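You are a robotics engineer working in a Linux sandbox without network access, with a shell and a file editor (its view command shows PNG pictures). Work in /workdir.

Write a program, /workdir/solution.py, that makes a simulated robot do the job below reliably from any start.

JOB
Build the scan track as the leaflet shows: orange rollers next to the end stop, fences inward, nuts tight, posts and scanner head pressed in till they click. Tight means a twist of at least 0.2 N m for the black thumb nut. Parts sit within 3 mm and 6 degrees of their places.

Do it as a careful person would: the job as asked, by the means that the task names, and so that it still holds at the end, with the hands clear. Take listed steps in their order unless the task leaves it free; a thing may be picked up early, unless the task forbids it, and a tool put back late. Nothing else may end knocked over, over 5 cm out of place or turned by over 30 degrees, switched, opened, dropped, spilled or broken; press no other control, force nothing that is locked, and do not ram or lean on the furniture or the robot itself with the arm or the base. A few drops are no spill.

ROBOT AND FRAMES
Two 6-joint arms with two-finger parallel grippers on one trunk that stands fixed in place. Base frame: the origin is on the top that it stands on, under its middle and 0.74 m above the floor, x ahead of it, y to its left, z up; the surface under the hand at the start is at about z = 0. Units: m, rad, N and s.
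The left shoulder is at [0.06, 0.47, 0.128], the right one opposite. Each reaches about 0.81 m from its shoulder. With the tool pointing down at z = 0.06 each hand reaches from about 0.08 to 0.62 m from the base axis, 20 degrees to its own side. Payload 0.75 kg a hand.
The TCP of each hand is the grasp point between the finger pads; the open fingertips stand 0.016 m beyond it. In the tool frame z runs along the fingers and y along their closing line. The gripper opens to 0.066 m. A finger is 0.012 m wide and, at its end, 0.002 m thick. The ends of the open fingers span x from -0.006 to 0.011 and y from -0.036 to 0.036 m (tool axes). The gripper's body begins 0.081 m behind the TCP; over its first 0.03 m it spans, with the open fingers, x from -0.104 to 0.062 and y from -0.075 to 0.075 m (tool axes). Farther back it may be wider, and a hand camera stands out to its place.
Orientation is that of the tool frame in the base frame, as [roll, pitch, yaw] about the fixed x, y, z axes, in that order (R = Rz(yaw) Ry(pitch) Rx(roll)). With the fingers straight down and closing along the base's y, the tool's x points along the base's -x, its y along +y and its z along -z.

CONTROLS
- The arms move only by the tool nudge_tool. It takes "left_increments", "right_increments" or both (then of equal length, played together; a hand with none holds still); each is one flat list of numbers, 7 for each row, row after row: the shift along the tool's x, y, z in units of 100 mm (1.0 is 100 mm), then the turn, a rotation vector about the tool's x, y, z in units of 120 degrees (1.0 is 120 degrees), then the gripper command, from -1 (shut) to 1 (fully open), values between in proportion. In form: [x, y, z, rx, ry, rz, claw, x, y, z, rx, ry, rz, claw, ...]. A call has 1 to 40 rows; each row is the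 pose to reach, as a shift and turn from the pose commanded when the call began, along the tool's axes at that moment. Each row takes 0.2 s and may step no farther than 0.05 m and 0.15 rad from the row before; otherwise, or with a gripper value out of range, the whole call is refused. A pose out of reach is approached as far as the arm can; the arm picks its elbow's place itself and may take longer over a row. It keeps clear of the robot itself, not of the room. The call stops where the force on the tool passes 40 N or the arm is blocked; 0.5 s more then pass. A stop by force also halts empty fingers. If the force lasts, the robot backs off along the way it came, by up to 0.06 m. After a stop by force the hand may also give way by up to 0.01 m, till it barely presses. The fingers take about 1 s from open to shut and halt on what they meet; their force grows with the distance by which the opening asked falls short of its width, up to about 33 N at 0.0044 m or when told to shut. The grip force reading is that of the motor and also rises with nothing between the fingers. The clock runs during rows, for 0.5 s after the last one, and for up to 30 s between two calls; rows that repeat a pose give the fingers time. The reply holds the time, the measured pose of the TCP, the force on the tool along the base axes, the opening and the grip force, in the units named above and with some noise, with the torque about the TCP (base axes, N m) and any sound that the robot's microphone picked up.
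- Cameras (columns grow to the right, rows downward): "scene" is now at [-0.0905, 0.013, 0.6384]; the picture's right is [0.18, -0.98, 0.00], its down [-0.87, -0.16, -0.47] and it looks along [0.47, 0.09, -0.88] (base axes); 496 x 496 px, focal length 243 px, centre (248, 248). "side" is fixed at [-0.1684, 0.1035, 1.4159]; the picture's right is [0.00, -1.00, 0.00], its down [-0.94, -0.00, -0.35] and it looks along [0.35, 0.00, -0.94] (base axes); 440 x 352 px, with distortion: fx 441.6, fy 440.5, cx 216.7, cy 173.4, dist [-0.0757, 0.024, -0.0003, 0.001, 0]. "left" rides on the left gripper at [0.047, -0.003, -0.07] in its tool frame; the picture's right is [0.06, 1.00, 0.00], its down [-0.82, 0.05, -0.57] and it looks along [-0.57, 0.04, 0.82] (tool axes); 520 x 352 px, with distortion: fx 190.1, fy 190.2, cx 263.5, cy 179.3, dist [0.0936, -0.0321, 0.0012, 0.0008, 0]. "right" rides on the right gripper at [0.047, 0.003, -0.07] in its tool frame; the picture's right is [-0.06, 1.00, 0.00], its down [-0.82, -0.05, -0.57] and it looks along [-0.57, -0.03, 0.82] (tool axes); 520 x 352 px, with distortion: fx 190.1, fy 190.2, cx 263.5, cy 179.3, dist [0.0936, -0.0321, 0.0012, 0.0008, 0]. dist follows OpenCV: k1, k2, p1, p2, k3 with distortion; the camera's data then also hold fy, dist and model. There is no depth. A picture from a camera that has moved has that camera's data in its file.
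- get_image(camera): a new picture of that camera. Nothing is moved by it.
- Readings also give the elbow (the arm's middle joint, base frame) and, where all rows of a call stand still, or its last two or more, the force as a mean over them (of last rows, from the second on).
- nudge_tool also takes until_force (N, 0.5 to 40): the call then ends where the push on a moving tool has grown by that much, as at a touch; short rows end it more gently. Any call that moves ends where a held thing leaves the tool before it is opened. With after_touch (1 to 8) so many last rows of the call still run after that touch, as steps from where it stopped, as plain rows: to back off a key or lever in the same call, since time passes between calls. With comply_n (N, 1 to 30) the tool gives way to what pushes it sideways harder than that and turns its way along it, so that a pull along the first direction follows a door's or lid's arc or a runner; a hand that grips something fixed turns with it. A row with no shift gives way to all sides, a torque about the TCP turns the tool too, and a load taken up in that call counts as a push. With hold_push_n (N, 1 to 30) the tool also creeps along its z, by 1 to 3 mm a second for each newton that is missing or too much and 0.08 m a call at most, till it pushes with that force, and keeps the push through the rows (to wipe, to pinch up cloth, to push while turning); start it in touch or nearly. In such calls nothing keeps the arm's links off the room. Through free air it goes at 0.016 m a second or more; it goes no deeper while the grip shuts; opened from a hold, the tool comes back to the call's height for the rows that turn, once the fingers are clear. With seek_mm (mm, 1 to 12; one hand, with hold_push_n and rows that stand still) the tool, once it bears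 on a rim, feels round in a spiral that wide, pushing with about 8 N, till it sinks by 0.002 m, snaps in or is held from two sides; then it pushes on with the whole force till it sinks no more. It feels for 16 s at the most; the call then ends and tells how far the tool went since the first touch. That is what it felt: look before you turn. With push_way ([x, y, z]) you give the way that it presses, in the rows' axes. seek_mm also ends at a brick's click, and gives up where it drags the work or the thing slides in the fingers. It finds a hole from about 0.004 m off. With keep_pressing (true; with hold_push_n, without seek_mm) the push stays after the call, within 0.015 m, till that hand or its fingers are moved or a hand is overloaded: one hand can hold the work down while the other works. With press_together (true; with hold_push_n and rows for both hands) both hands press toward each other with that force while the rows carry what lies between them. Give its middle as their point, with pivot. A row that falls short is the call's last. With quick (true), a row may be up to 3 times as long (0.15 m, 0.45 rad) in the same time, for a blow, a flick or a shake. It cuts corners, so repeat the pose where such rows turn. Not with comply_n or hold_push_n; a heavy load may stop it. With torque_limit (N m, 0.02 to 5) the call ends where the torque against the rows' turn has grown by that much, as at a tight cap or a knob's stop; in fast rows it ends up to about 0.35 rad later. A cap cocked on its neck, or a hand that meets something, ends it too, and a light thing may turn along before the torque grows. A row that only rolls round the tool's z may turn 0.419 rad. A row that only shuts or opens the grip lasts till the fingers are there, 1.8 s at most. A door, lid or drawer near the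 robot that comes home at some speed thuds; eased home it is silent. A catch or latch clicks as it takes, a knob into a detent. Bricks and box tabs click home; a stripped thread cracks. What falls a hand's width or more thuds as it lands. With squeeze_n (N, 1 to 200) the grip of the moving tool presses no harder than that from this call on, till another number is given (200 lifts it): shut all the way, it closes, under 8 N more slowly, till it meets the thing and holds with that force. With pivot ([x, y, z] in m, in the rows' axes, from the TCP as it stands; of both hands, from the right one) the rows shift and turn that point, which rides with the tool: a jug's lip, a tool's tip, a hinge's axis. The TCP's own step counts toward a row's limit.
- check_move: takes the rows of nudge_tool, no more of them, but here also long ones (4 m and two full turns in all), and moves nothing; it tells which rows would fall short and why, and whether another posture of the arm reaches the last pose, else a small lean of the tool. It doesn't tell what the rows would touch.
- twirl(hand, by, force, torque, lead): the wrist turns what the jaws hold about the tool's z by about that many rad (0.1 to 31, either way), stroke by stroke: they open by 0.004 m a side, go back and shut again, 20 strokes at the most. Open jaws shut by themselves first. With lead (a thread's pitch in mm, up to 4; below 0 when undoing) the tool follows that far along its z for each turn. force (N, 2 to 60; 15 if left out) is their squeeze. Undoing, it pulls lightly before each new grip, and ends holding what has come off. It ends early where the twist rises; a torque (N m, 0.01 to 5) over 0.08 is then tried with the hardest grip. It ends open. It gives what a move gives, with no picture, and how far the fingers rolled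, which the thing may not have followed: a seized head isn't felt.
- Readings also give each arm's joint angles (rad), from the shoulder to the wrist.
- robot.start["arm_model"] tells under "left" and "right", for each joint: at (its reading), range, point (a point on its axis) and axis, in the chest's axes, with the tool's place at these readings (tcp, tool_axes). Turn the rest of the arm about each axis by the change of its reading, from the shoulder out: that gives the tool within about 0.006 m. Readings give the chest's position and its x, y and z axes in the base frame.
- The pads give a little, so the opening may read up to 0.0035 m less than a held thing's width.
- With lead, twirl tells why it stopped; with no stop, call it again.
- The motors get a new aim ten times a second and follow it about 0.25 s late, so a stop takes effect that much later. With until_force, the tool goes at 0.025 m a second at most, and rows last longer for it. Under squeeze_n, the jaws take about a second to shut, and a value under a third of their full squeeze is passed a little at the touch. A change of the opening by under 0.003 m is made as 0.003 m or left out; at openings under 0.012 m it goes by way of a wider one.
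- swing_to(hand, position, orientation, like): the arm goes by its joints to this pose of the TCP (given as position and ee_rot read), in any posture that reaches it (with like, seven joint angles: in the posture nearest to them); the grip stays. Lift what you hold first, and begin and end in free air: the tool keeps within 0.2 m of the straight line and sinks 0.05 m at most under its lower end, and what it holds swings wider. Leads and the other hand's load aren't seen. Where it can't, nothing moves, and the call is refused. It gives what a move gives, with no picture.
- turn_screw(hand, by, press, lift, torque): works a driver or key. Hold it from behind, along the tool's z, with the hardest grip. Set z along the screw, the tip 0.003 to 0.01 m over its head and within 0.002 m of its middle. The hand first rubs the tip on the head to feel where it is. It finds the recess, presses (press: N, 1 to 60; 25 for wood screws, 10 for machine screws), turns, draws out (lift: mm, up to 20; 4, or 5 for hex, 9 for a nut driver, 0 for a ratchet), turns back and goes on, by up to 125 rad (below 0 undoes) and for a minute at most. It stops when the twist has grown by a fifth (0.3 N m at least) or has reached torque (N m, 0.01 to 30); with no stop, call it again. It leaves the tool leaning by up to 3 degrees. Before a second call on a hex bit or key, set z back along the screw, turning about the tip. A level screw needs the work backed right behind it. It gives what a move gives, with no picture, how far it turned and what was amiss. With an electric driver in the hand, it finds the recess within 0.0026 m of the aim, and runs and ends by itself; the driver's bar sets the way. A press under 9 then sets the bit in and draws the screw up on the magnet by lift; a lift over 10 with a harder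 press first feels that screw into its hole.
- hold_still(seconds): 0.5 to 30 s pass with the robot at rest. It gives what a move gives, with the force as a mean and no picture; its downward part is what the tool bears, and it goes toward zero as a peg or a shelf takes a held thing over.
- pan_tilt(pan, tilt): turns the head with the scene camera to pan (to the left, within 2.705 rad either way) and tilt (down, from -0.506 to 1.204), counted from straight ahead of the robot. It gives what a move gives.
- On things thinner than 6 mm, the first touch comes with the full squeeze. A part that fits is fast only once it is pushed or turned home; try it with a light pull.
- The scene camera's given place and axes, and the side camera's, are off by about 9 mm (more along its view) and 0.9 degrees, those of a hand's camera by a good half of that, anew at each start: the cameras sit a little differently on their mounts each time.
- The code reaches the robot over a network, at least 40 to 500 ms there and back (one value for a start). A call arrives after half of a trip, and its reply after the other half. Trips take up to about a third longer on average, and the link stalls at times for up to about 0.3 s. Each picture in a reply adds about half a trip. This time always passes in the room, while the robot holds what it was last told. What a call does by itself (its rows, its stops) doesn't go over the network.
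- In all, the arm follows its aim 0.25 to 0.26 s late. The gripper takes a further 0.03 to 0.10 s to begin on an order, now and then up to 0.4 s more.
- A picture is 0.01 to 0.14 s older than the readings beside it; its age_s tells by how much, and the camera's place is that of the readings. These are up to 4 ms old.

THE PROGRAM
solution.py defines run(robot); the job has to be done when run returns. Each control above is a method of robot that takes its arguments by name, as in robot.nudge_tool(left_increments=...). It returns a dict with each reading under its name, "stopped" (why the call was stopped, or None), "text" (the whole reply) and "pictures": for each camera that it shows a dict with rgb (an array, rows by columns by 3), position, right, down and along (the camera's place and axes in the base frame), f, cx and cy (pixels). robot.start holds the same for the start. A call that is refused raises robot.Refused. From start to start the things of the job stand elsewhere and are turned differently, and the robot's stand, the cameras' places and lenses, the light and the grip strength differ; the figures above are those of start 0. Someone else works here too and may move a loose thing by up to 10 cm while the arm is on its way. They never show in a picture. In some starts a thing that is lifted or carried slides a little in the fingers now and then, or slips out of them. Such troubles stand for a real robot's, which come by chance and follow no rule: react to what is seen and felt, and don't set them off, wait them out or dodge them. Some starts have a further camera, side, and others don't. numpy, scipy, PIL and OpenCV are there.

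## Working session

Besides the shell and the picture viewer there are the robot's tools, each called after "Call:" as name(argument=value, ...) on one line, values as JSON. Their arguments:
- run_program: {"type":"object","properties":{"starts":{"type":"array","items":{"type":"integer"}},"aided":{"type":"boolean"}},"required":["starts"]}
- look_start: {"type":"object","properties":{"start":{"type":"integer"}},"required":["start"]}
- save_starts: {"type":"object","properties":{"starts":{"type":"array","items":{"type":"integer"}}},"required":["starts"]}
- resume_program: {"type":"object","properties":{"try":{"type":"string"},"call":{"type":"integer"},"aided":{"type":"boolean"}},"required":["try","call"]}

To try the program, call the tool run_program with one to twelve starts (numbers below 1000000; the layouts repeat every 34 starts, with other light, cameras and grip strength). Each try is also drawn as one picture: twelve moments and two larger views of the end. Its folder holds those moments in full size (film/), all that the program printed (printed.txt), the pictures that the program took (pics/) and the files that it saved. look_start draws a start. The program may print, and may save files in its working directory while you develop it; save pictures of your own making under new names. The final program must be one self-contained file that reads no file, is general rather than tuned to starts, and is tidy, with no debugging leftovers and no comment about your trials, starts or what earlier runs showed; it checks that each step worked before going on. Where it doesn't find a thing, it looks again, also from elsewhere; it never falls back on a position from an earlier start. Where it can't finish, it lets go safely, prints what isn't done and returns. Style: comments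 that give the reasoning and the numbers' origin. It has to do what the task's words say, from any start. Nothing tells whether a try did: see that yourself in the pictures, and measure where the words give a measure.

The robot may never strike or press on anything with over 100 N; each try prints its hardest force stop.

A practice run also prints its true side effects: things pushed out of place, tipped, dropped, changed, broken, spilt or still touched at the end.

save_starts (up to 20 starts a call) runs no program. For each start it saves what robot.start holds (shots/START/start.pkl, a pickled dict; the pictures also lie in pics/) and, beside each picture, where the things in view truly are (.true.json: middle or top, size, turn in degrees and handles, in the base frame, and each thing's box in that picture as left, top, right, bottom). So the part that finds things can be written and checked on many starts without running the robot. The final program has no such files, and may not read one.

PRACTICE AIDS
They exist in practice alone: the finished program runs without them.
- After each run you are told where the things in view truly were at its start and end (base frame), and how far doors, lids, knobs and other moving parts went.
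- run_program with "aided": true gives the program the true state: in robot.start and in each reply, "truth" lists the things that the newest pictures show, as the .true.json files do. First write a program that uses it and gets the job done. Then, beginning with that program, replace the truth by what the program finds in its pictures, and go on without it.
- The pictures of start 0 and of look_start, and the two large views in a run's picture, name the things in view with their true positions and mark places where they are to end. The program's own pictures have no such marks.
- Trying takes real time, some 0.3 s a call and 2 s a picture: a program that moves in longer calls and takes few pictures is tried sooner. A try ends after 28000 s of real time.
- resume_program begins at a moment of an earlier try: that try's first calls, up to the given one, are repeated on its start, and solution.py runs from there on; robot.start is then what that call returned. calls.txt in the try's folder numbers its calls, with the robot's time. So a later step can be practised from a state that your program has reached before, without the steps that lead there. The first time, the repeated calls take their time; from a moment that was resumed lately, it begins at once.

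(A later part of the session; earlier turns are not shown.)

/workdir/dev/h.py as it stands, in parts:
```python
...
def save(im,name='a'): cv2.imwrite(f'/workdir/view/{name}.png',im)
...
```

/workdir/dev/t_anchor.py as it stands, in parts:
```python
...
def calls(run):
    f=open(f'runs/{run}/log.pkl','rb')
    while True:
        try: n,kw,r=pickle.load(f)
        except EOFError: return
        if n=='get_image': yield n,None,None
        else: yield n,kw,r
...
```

View /workdir/view/a.png

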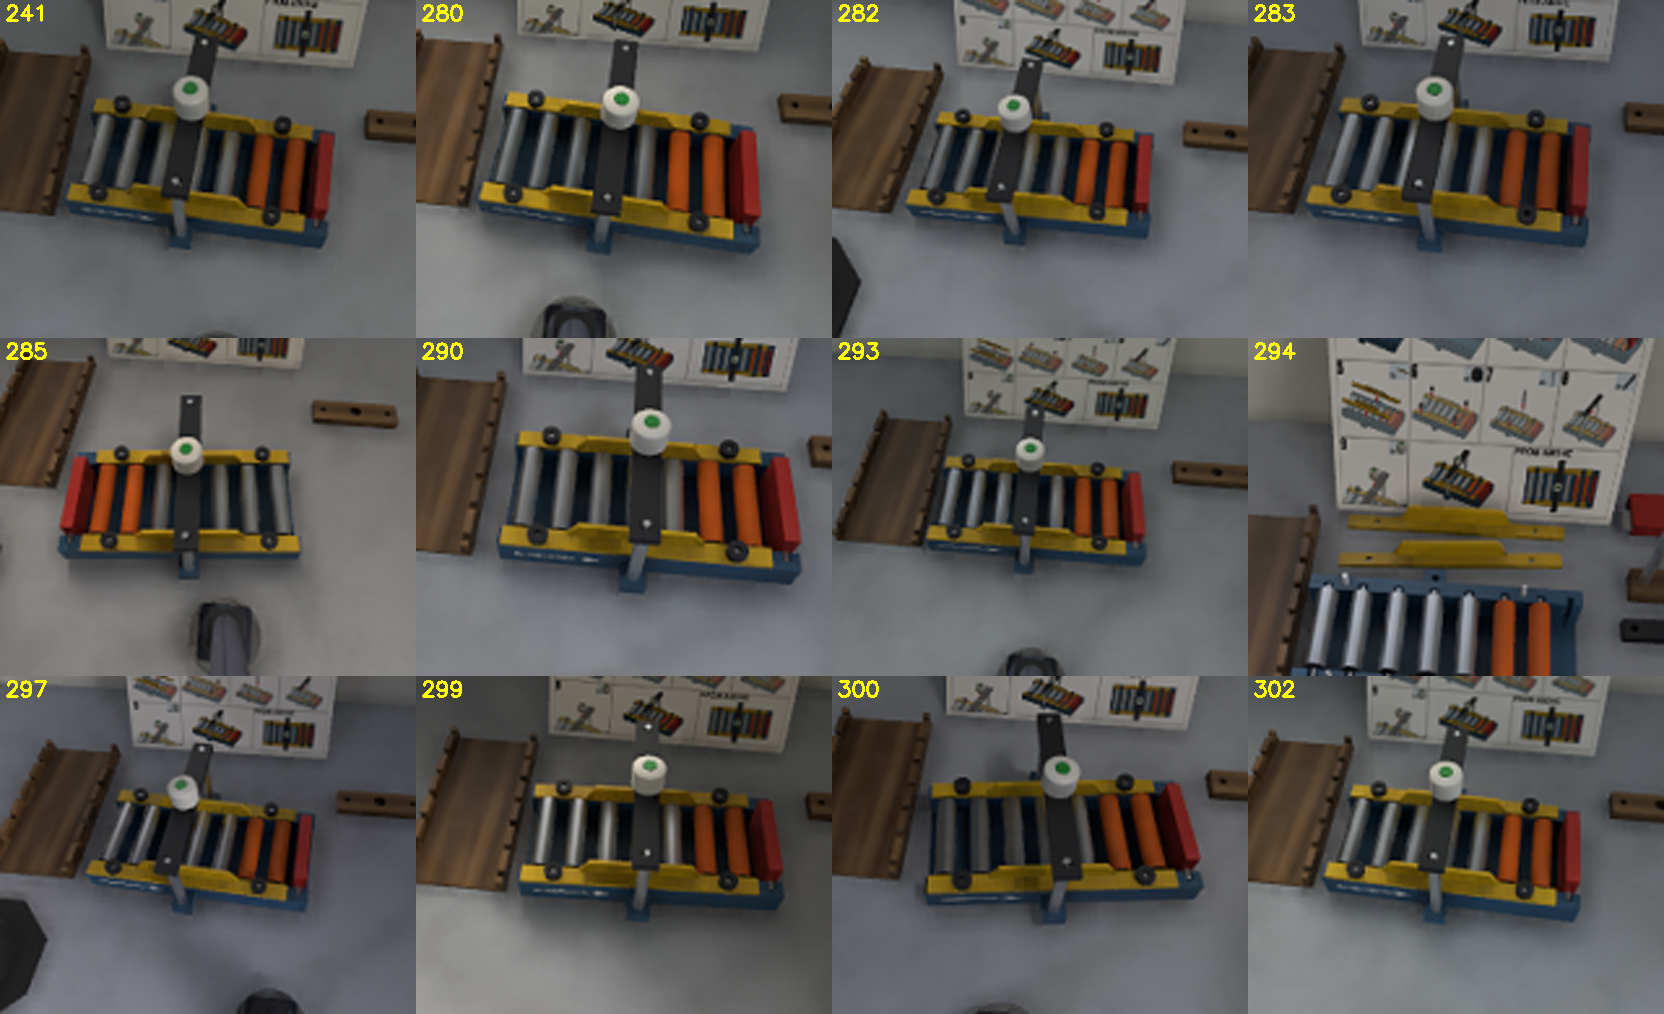

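View /workdir/runs/035_start294/film.png

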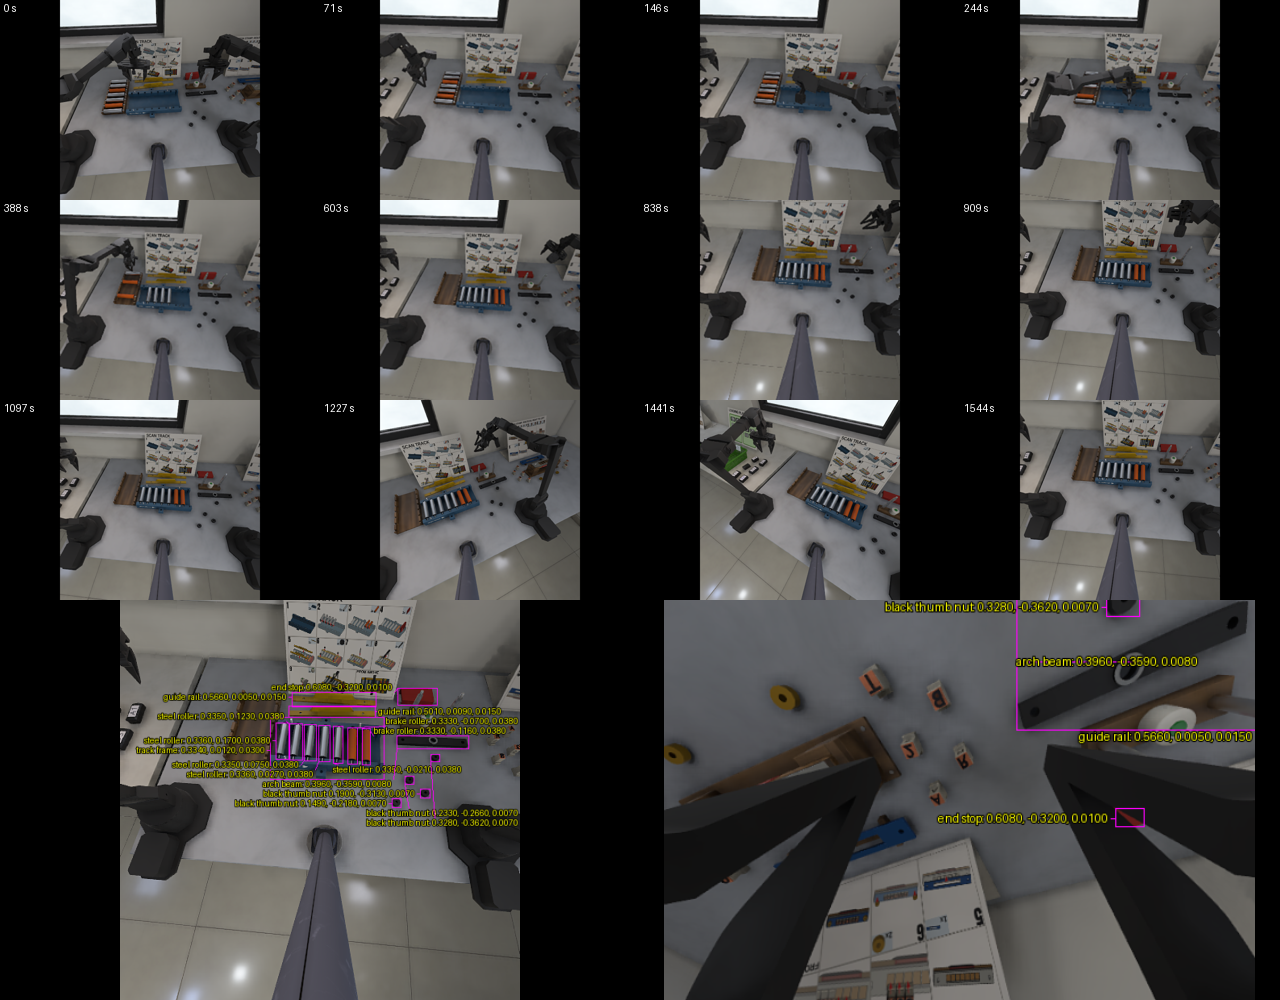

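```bash
cd /workdir && cmp solution.py final_035.py && echo same && python3 tools/lint.py solution.py; ls; ls -d tries/* runs/* 2>/dev/null | tail -30
```

```text
same
unused names []
unused attrs []
unused defs []
undefined []
long []
words []
build.py
dev
final_033.py
final_035.py
pics
runs
shots
solution.py
src
src_017
src_018
src_021
src_022
src_024
src_025
src_031
src_033
src_035
start0
tools
view
runs/031_start223
runs/031_start228
runs/031_start236
runs/031_start237
runs/032_start216
runs/033_start239
runs/033_start241
runs/033_start244
runs/033_start247
runs/033_start250
runs/033_start253
runs/033_start255
runs/033_start258
runs/033_start261
runs/033_start264
runs/033_start267
runs/033_start269
runs/034_start216
runs/035_start241
runs/035_start280
runs/035_start282
runs/035_start283
runs/035_start285
runs/035_start290
runs/035_start293
runs/035_start294
runs/035_start297
runs/035_start299
runs/035_start300
runs/035_start302
```

```bash
cd /workdir && ls runs/035_start280 | head -30; echo; cat runs/035_start280/printed.txt | head -30; echo; grep -n -i -E "left the tool|thud|stopped" runs/035_start280/calls.txt | head -20; echo; head -5 runs/035_start280/calls.txt | cut -c1-300; for s in 241 282 283 285 290 293 294 297 299 300 302; do echo "== $s"; cat runs/035_start$s/printed.txt | cut -c1-250; done
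```

```text
calls.txt
film
film.png
pics
printed.txt
solution.py

the right arm was stopped on its way: stopped in row 10 (right hand): the held thing left the tool; the commanded pose is now the measured one; trying again
the scan track is built


1 0.9 s swing_to
2 5.3 s nudge_tool
3 6.3 s swing_to
4 8.7 s nudge_tool
5 10.2 s pan_tilt
== 241
the nut is not where it was; trying again
the nut was not found; trying again
the scan track is built
== 282
the scan track is built
== 283
the scan track is built
== 285
the nut is not where it was; trying again
no clear way for the right arm; trying again
the scan track is built
== 290
the scan track is built
== 293
the scan track is built
== 294
the right arm was stopped on its way: stopped in row 4 (right hand): the held thing left the tool; the commanded pose is now the measured one; trying again
the end stop was not found; trying again
the end stop was not found; trying again
the end stop is not where it was; trying again
the end stop was not found; trying again
the fingers missed the end stop; trying again
stopped: the end stop is not where it was. Not done: end stop, rail, rail, nut, nut, nut, nut, post, post, beam, scanner head
== 297
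the scan track is built
== 299
the scan track is built
== 300
the scan track is built
== 302
the nut is not where it was; trying again
the scan track is built
```

View /workdir/runs/035_start280/film.png

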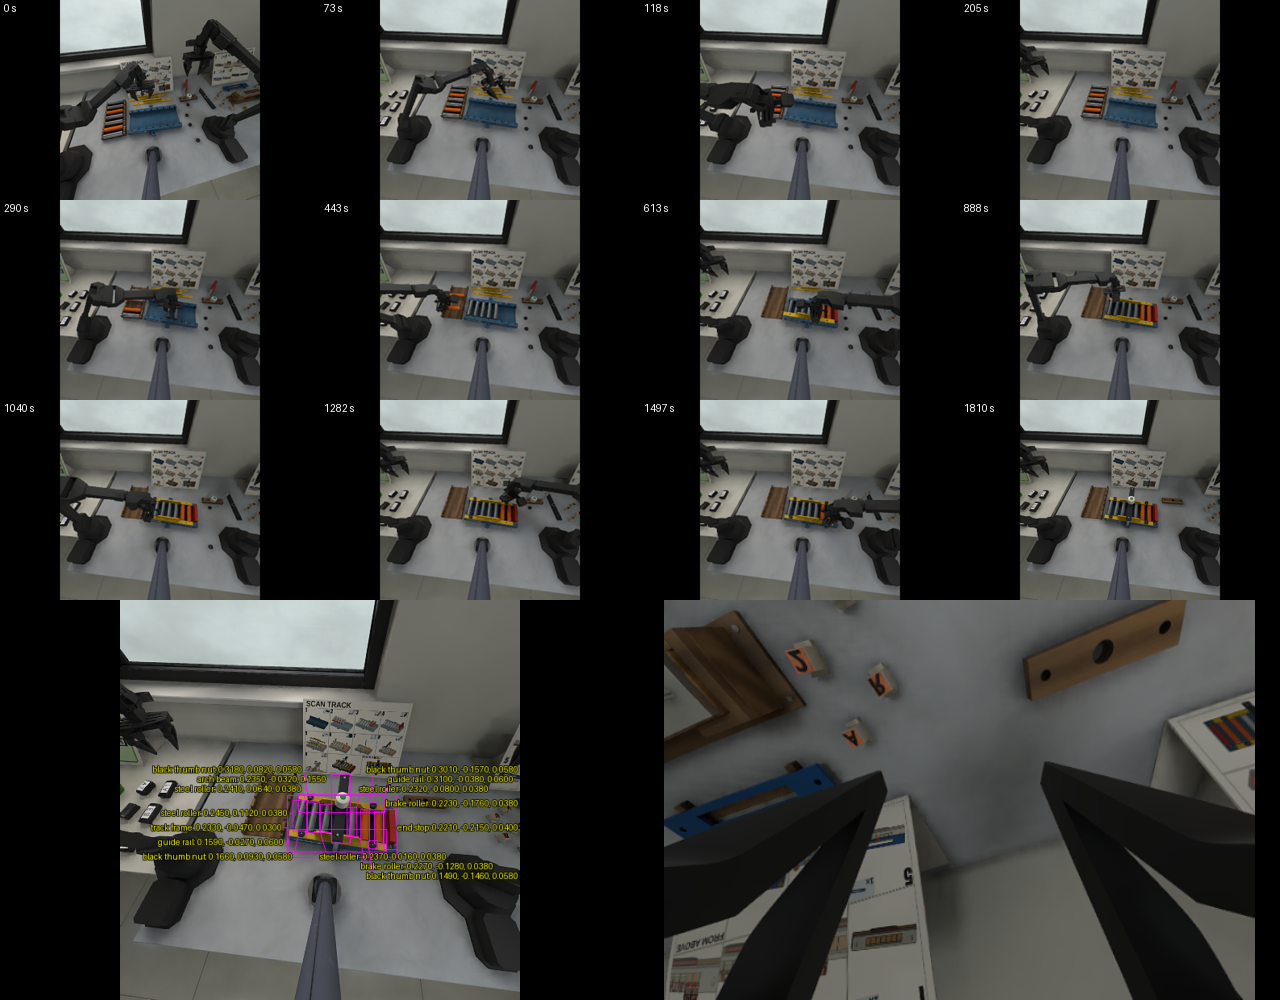

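```bash
cd /workdir && wc -l runs/035_start280/calls.txt; ls runs/035_start280/film runs/035_start280/pics | head -60; ls runs/035_start280/pics | wc -l; cut -c1-60 runs/035_start280/calls.txt | awk '{print $NF}' | sort | uniq -c; ls dev | head -100
```

```text
1021 runs/035_start280/calls.txt
runs/035_start280/film:
00_0s.png
01_73s.png
02_118s.png
03_205s.png
04_290s.png
05_443s.png
06_613s.png
07_888s.png
08_1040s.png
09_1282s.png
10_1497s.png
11_1810s.png

runs/035_start280/pics:
000_left.json
000_left.png
000_right.json
000_right.png
000_scene.json
000_scene.png
000_side.json
000_side.png
007_scene.json
007_scene.png
012_right.json
012_right.png
017_right.json
017_right.png
021_right.json
021_right.png
028_left.json
028_left.png
032_left.json
032_left.png
036_left.json
036_left.png
040_left.json
040_left.png
044_left.json
044_left.png
047_left.json
047_left.png
051_left.json
051_left.png
055_left.json
055_left.png
061_right.json
061_right.png
065_right.json
065_right.png
068_right.json
068_right.png
072_right.json
072_right.png
075_right.json
075_right.png
079_right.json
079_right.png
082_right.json
280
    136 get_image
    793 nudge_tool
      3 pan_tilt
     89 swing_to
C5.pkl
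Ts.pkl
Ts2.pkl
base0.py
cal.pkl
col.py
e_cal.py
e_drop.py
e_late.py
e_nut.py
e_post.py
e_prep.py
e_resume.py
e_self.py
e_tight.py
e_x1.py
e_x2.py
e_x3.py
e_x4.py
exp8.py
f1.py
f2.py
fr1.py
fr2.py
fr3.py
h.py
heads.pkl
k1.py
k2.py
k3.py
k4.py
k5.py
k6.py
kin0.py
lay.py
m1.py
m2.py
m3.py
mk_surveys.py
surveys.pkl
t1.py
t2.py
t3.py
t4.py
t5.py
t5b.py
t_anchor.py
t_anchor2.py
t_body.py
t_c.py
t_carrier.py
t_cases.py
t_det.py
t_end.py
t_end2.py
t_gamma.py
t_gap.py
t_head.py
t_head2.py
t_head3.py
t_head4.py
t_head5.py
t_head6.py
t_head7.py
t_head8.py
t_heard.py
t_held.py
t_held2.py
t_held3.py
t_ins.py
t_lag.py
t_lead.py
t_leads.py
t_lie.py
t_lie2.py
t_nut.py
t_nut2.py
t_nut3.py
t_nutx.py
t_plan.py
t_post.py
t_rail.py
t_replay.py
t_roll.py
t_roll2.py
t_shape.py
t_shape2.py
t_stand0.py
t_stop.py
t_thr.py
t_tight.py
t_tray.py
t_tray2.py
t_tray3.py
t_tray4.py
t_tray5.py
t_tray6.py
t_tries.py
t_views.py
t_vouch.py
```

```bash
cd /workdir && grep -n pan_tilt runs/035_start280/calls.txt; ls runs/035_start280/pics/*scene.png runs/035_start280/pics/*side.png; python3 - <<'E'
import glob,os
from PIL import Image, ImageDraw
fs=sorted(glob.glob('runs/035_start280/pics/*.png'), key=lambda f:int(os.path.basename(f).split('_')[0]))
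print(len(fs))
t={}
for l in open('runs/035_start280/calls.txt'):
    p=l.split(); t[int(p[0])]=p[1]
fs=[f for f in fs if int(os.path.basename(f).split('_')[0])>330 and ('right' in f or 'scene' in f)]
print(len(fs))
W,H=200,136
cols=8
rows=(len(fs)+cols-1)//cols
im=Image.new('RGB',(cols*W,rows*H))
d=ImageDraw.Draw(im)
for i,f in enumerate(fs):
    n=int(os.path.basename(f).split('_')[0])
    im.paste(Image.open(f).convert('RGB').resize((W,H)),((i%cols)*W,(i//cols)*H))
    d.text(((i%cols)*W+2,(i//cols)*H+2),f"{n} {t.get(n)}s",fill=(255,255,0))
im.save('view/m280.png'); print(im.size)
E
```

```text
5:5 10.2 s pan_tilt
70:70 176.6 s pan_tilt
72:72 178.9 s pan_tilt
runs/035_start280/pics/000_scene.png
runs/035_start280/pics/000_side.png
runs/035_start280/pics/007_scene.png
runs/035_start280/pics/089_scene.png
runs/035_start280/pics/091_scene.png
140
63
(1600, 1088)
```

View /workdir/view/m280.png

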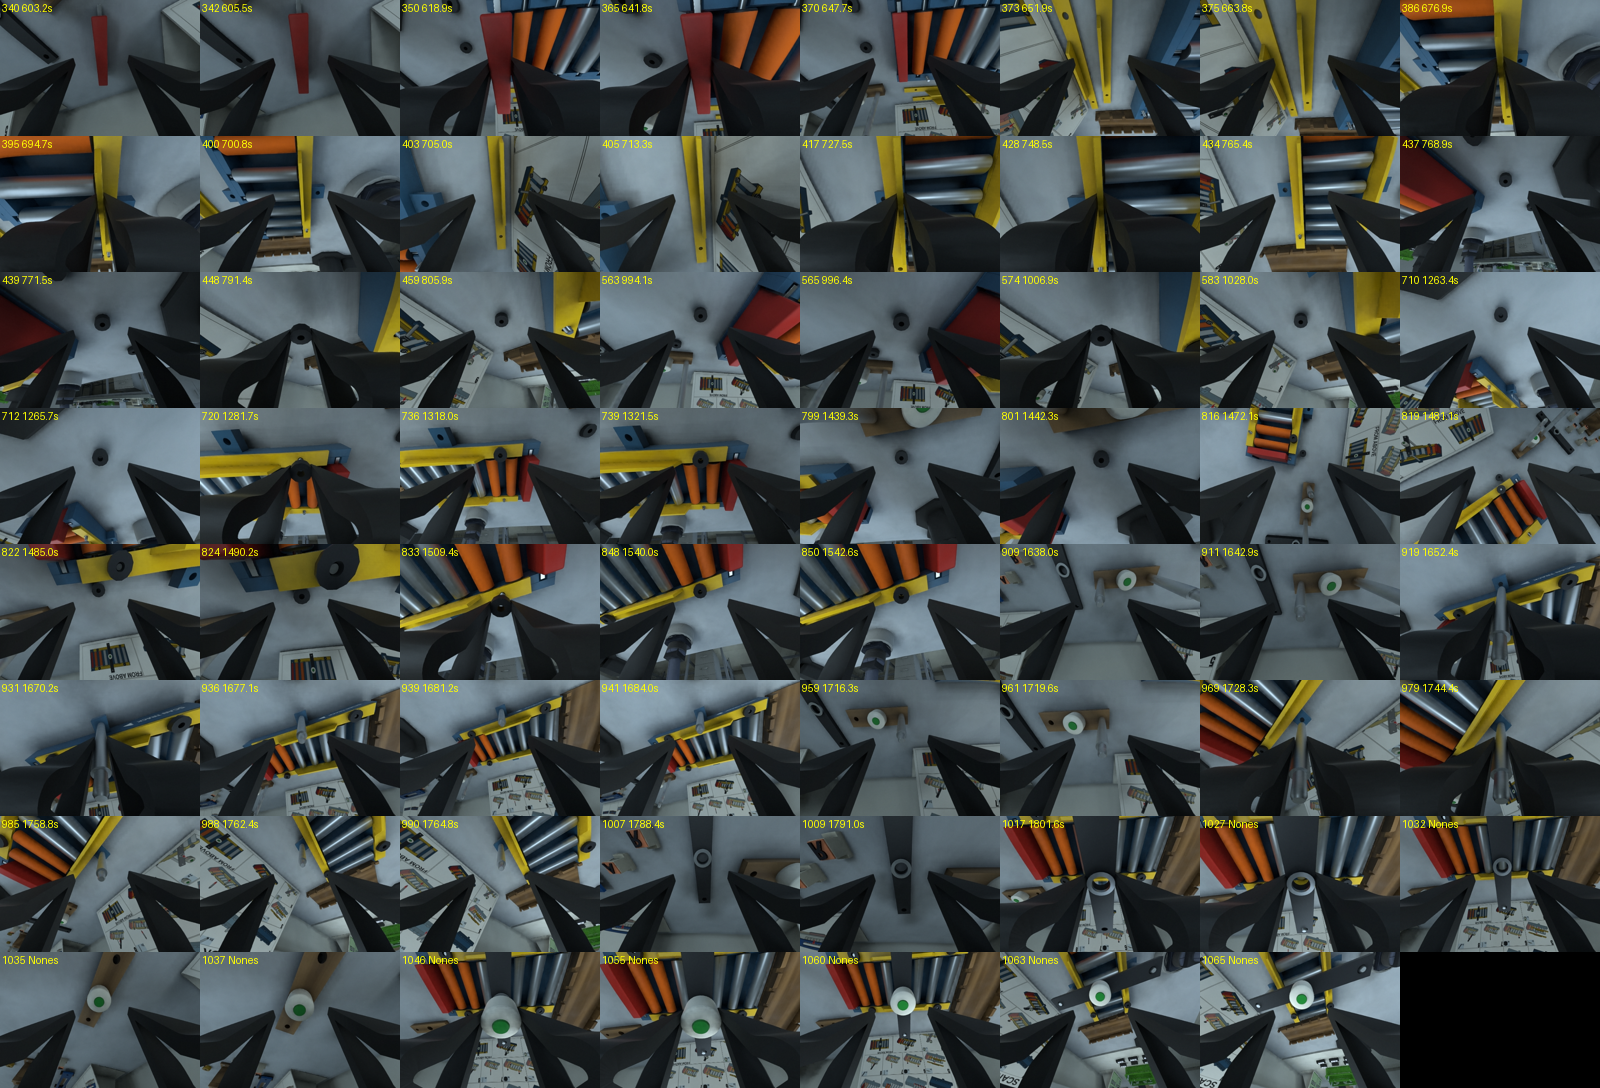

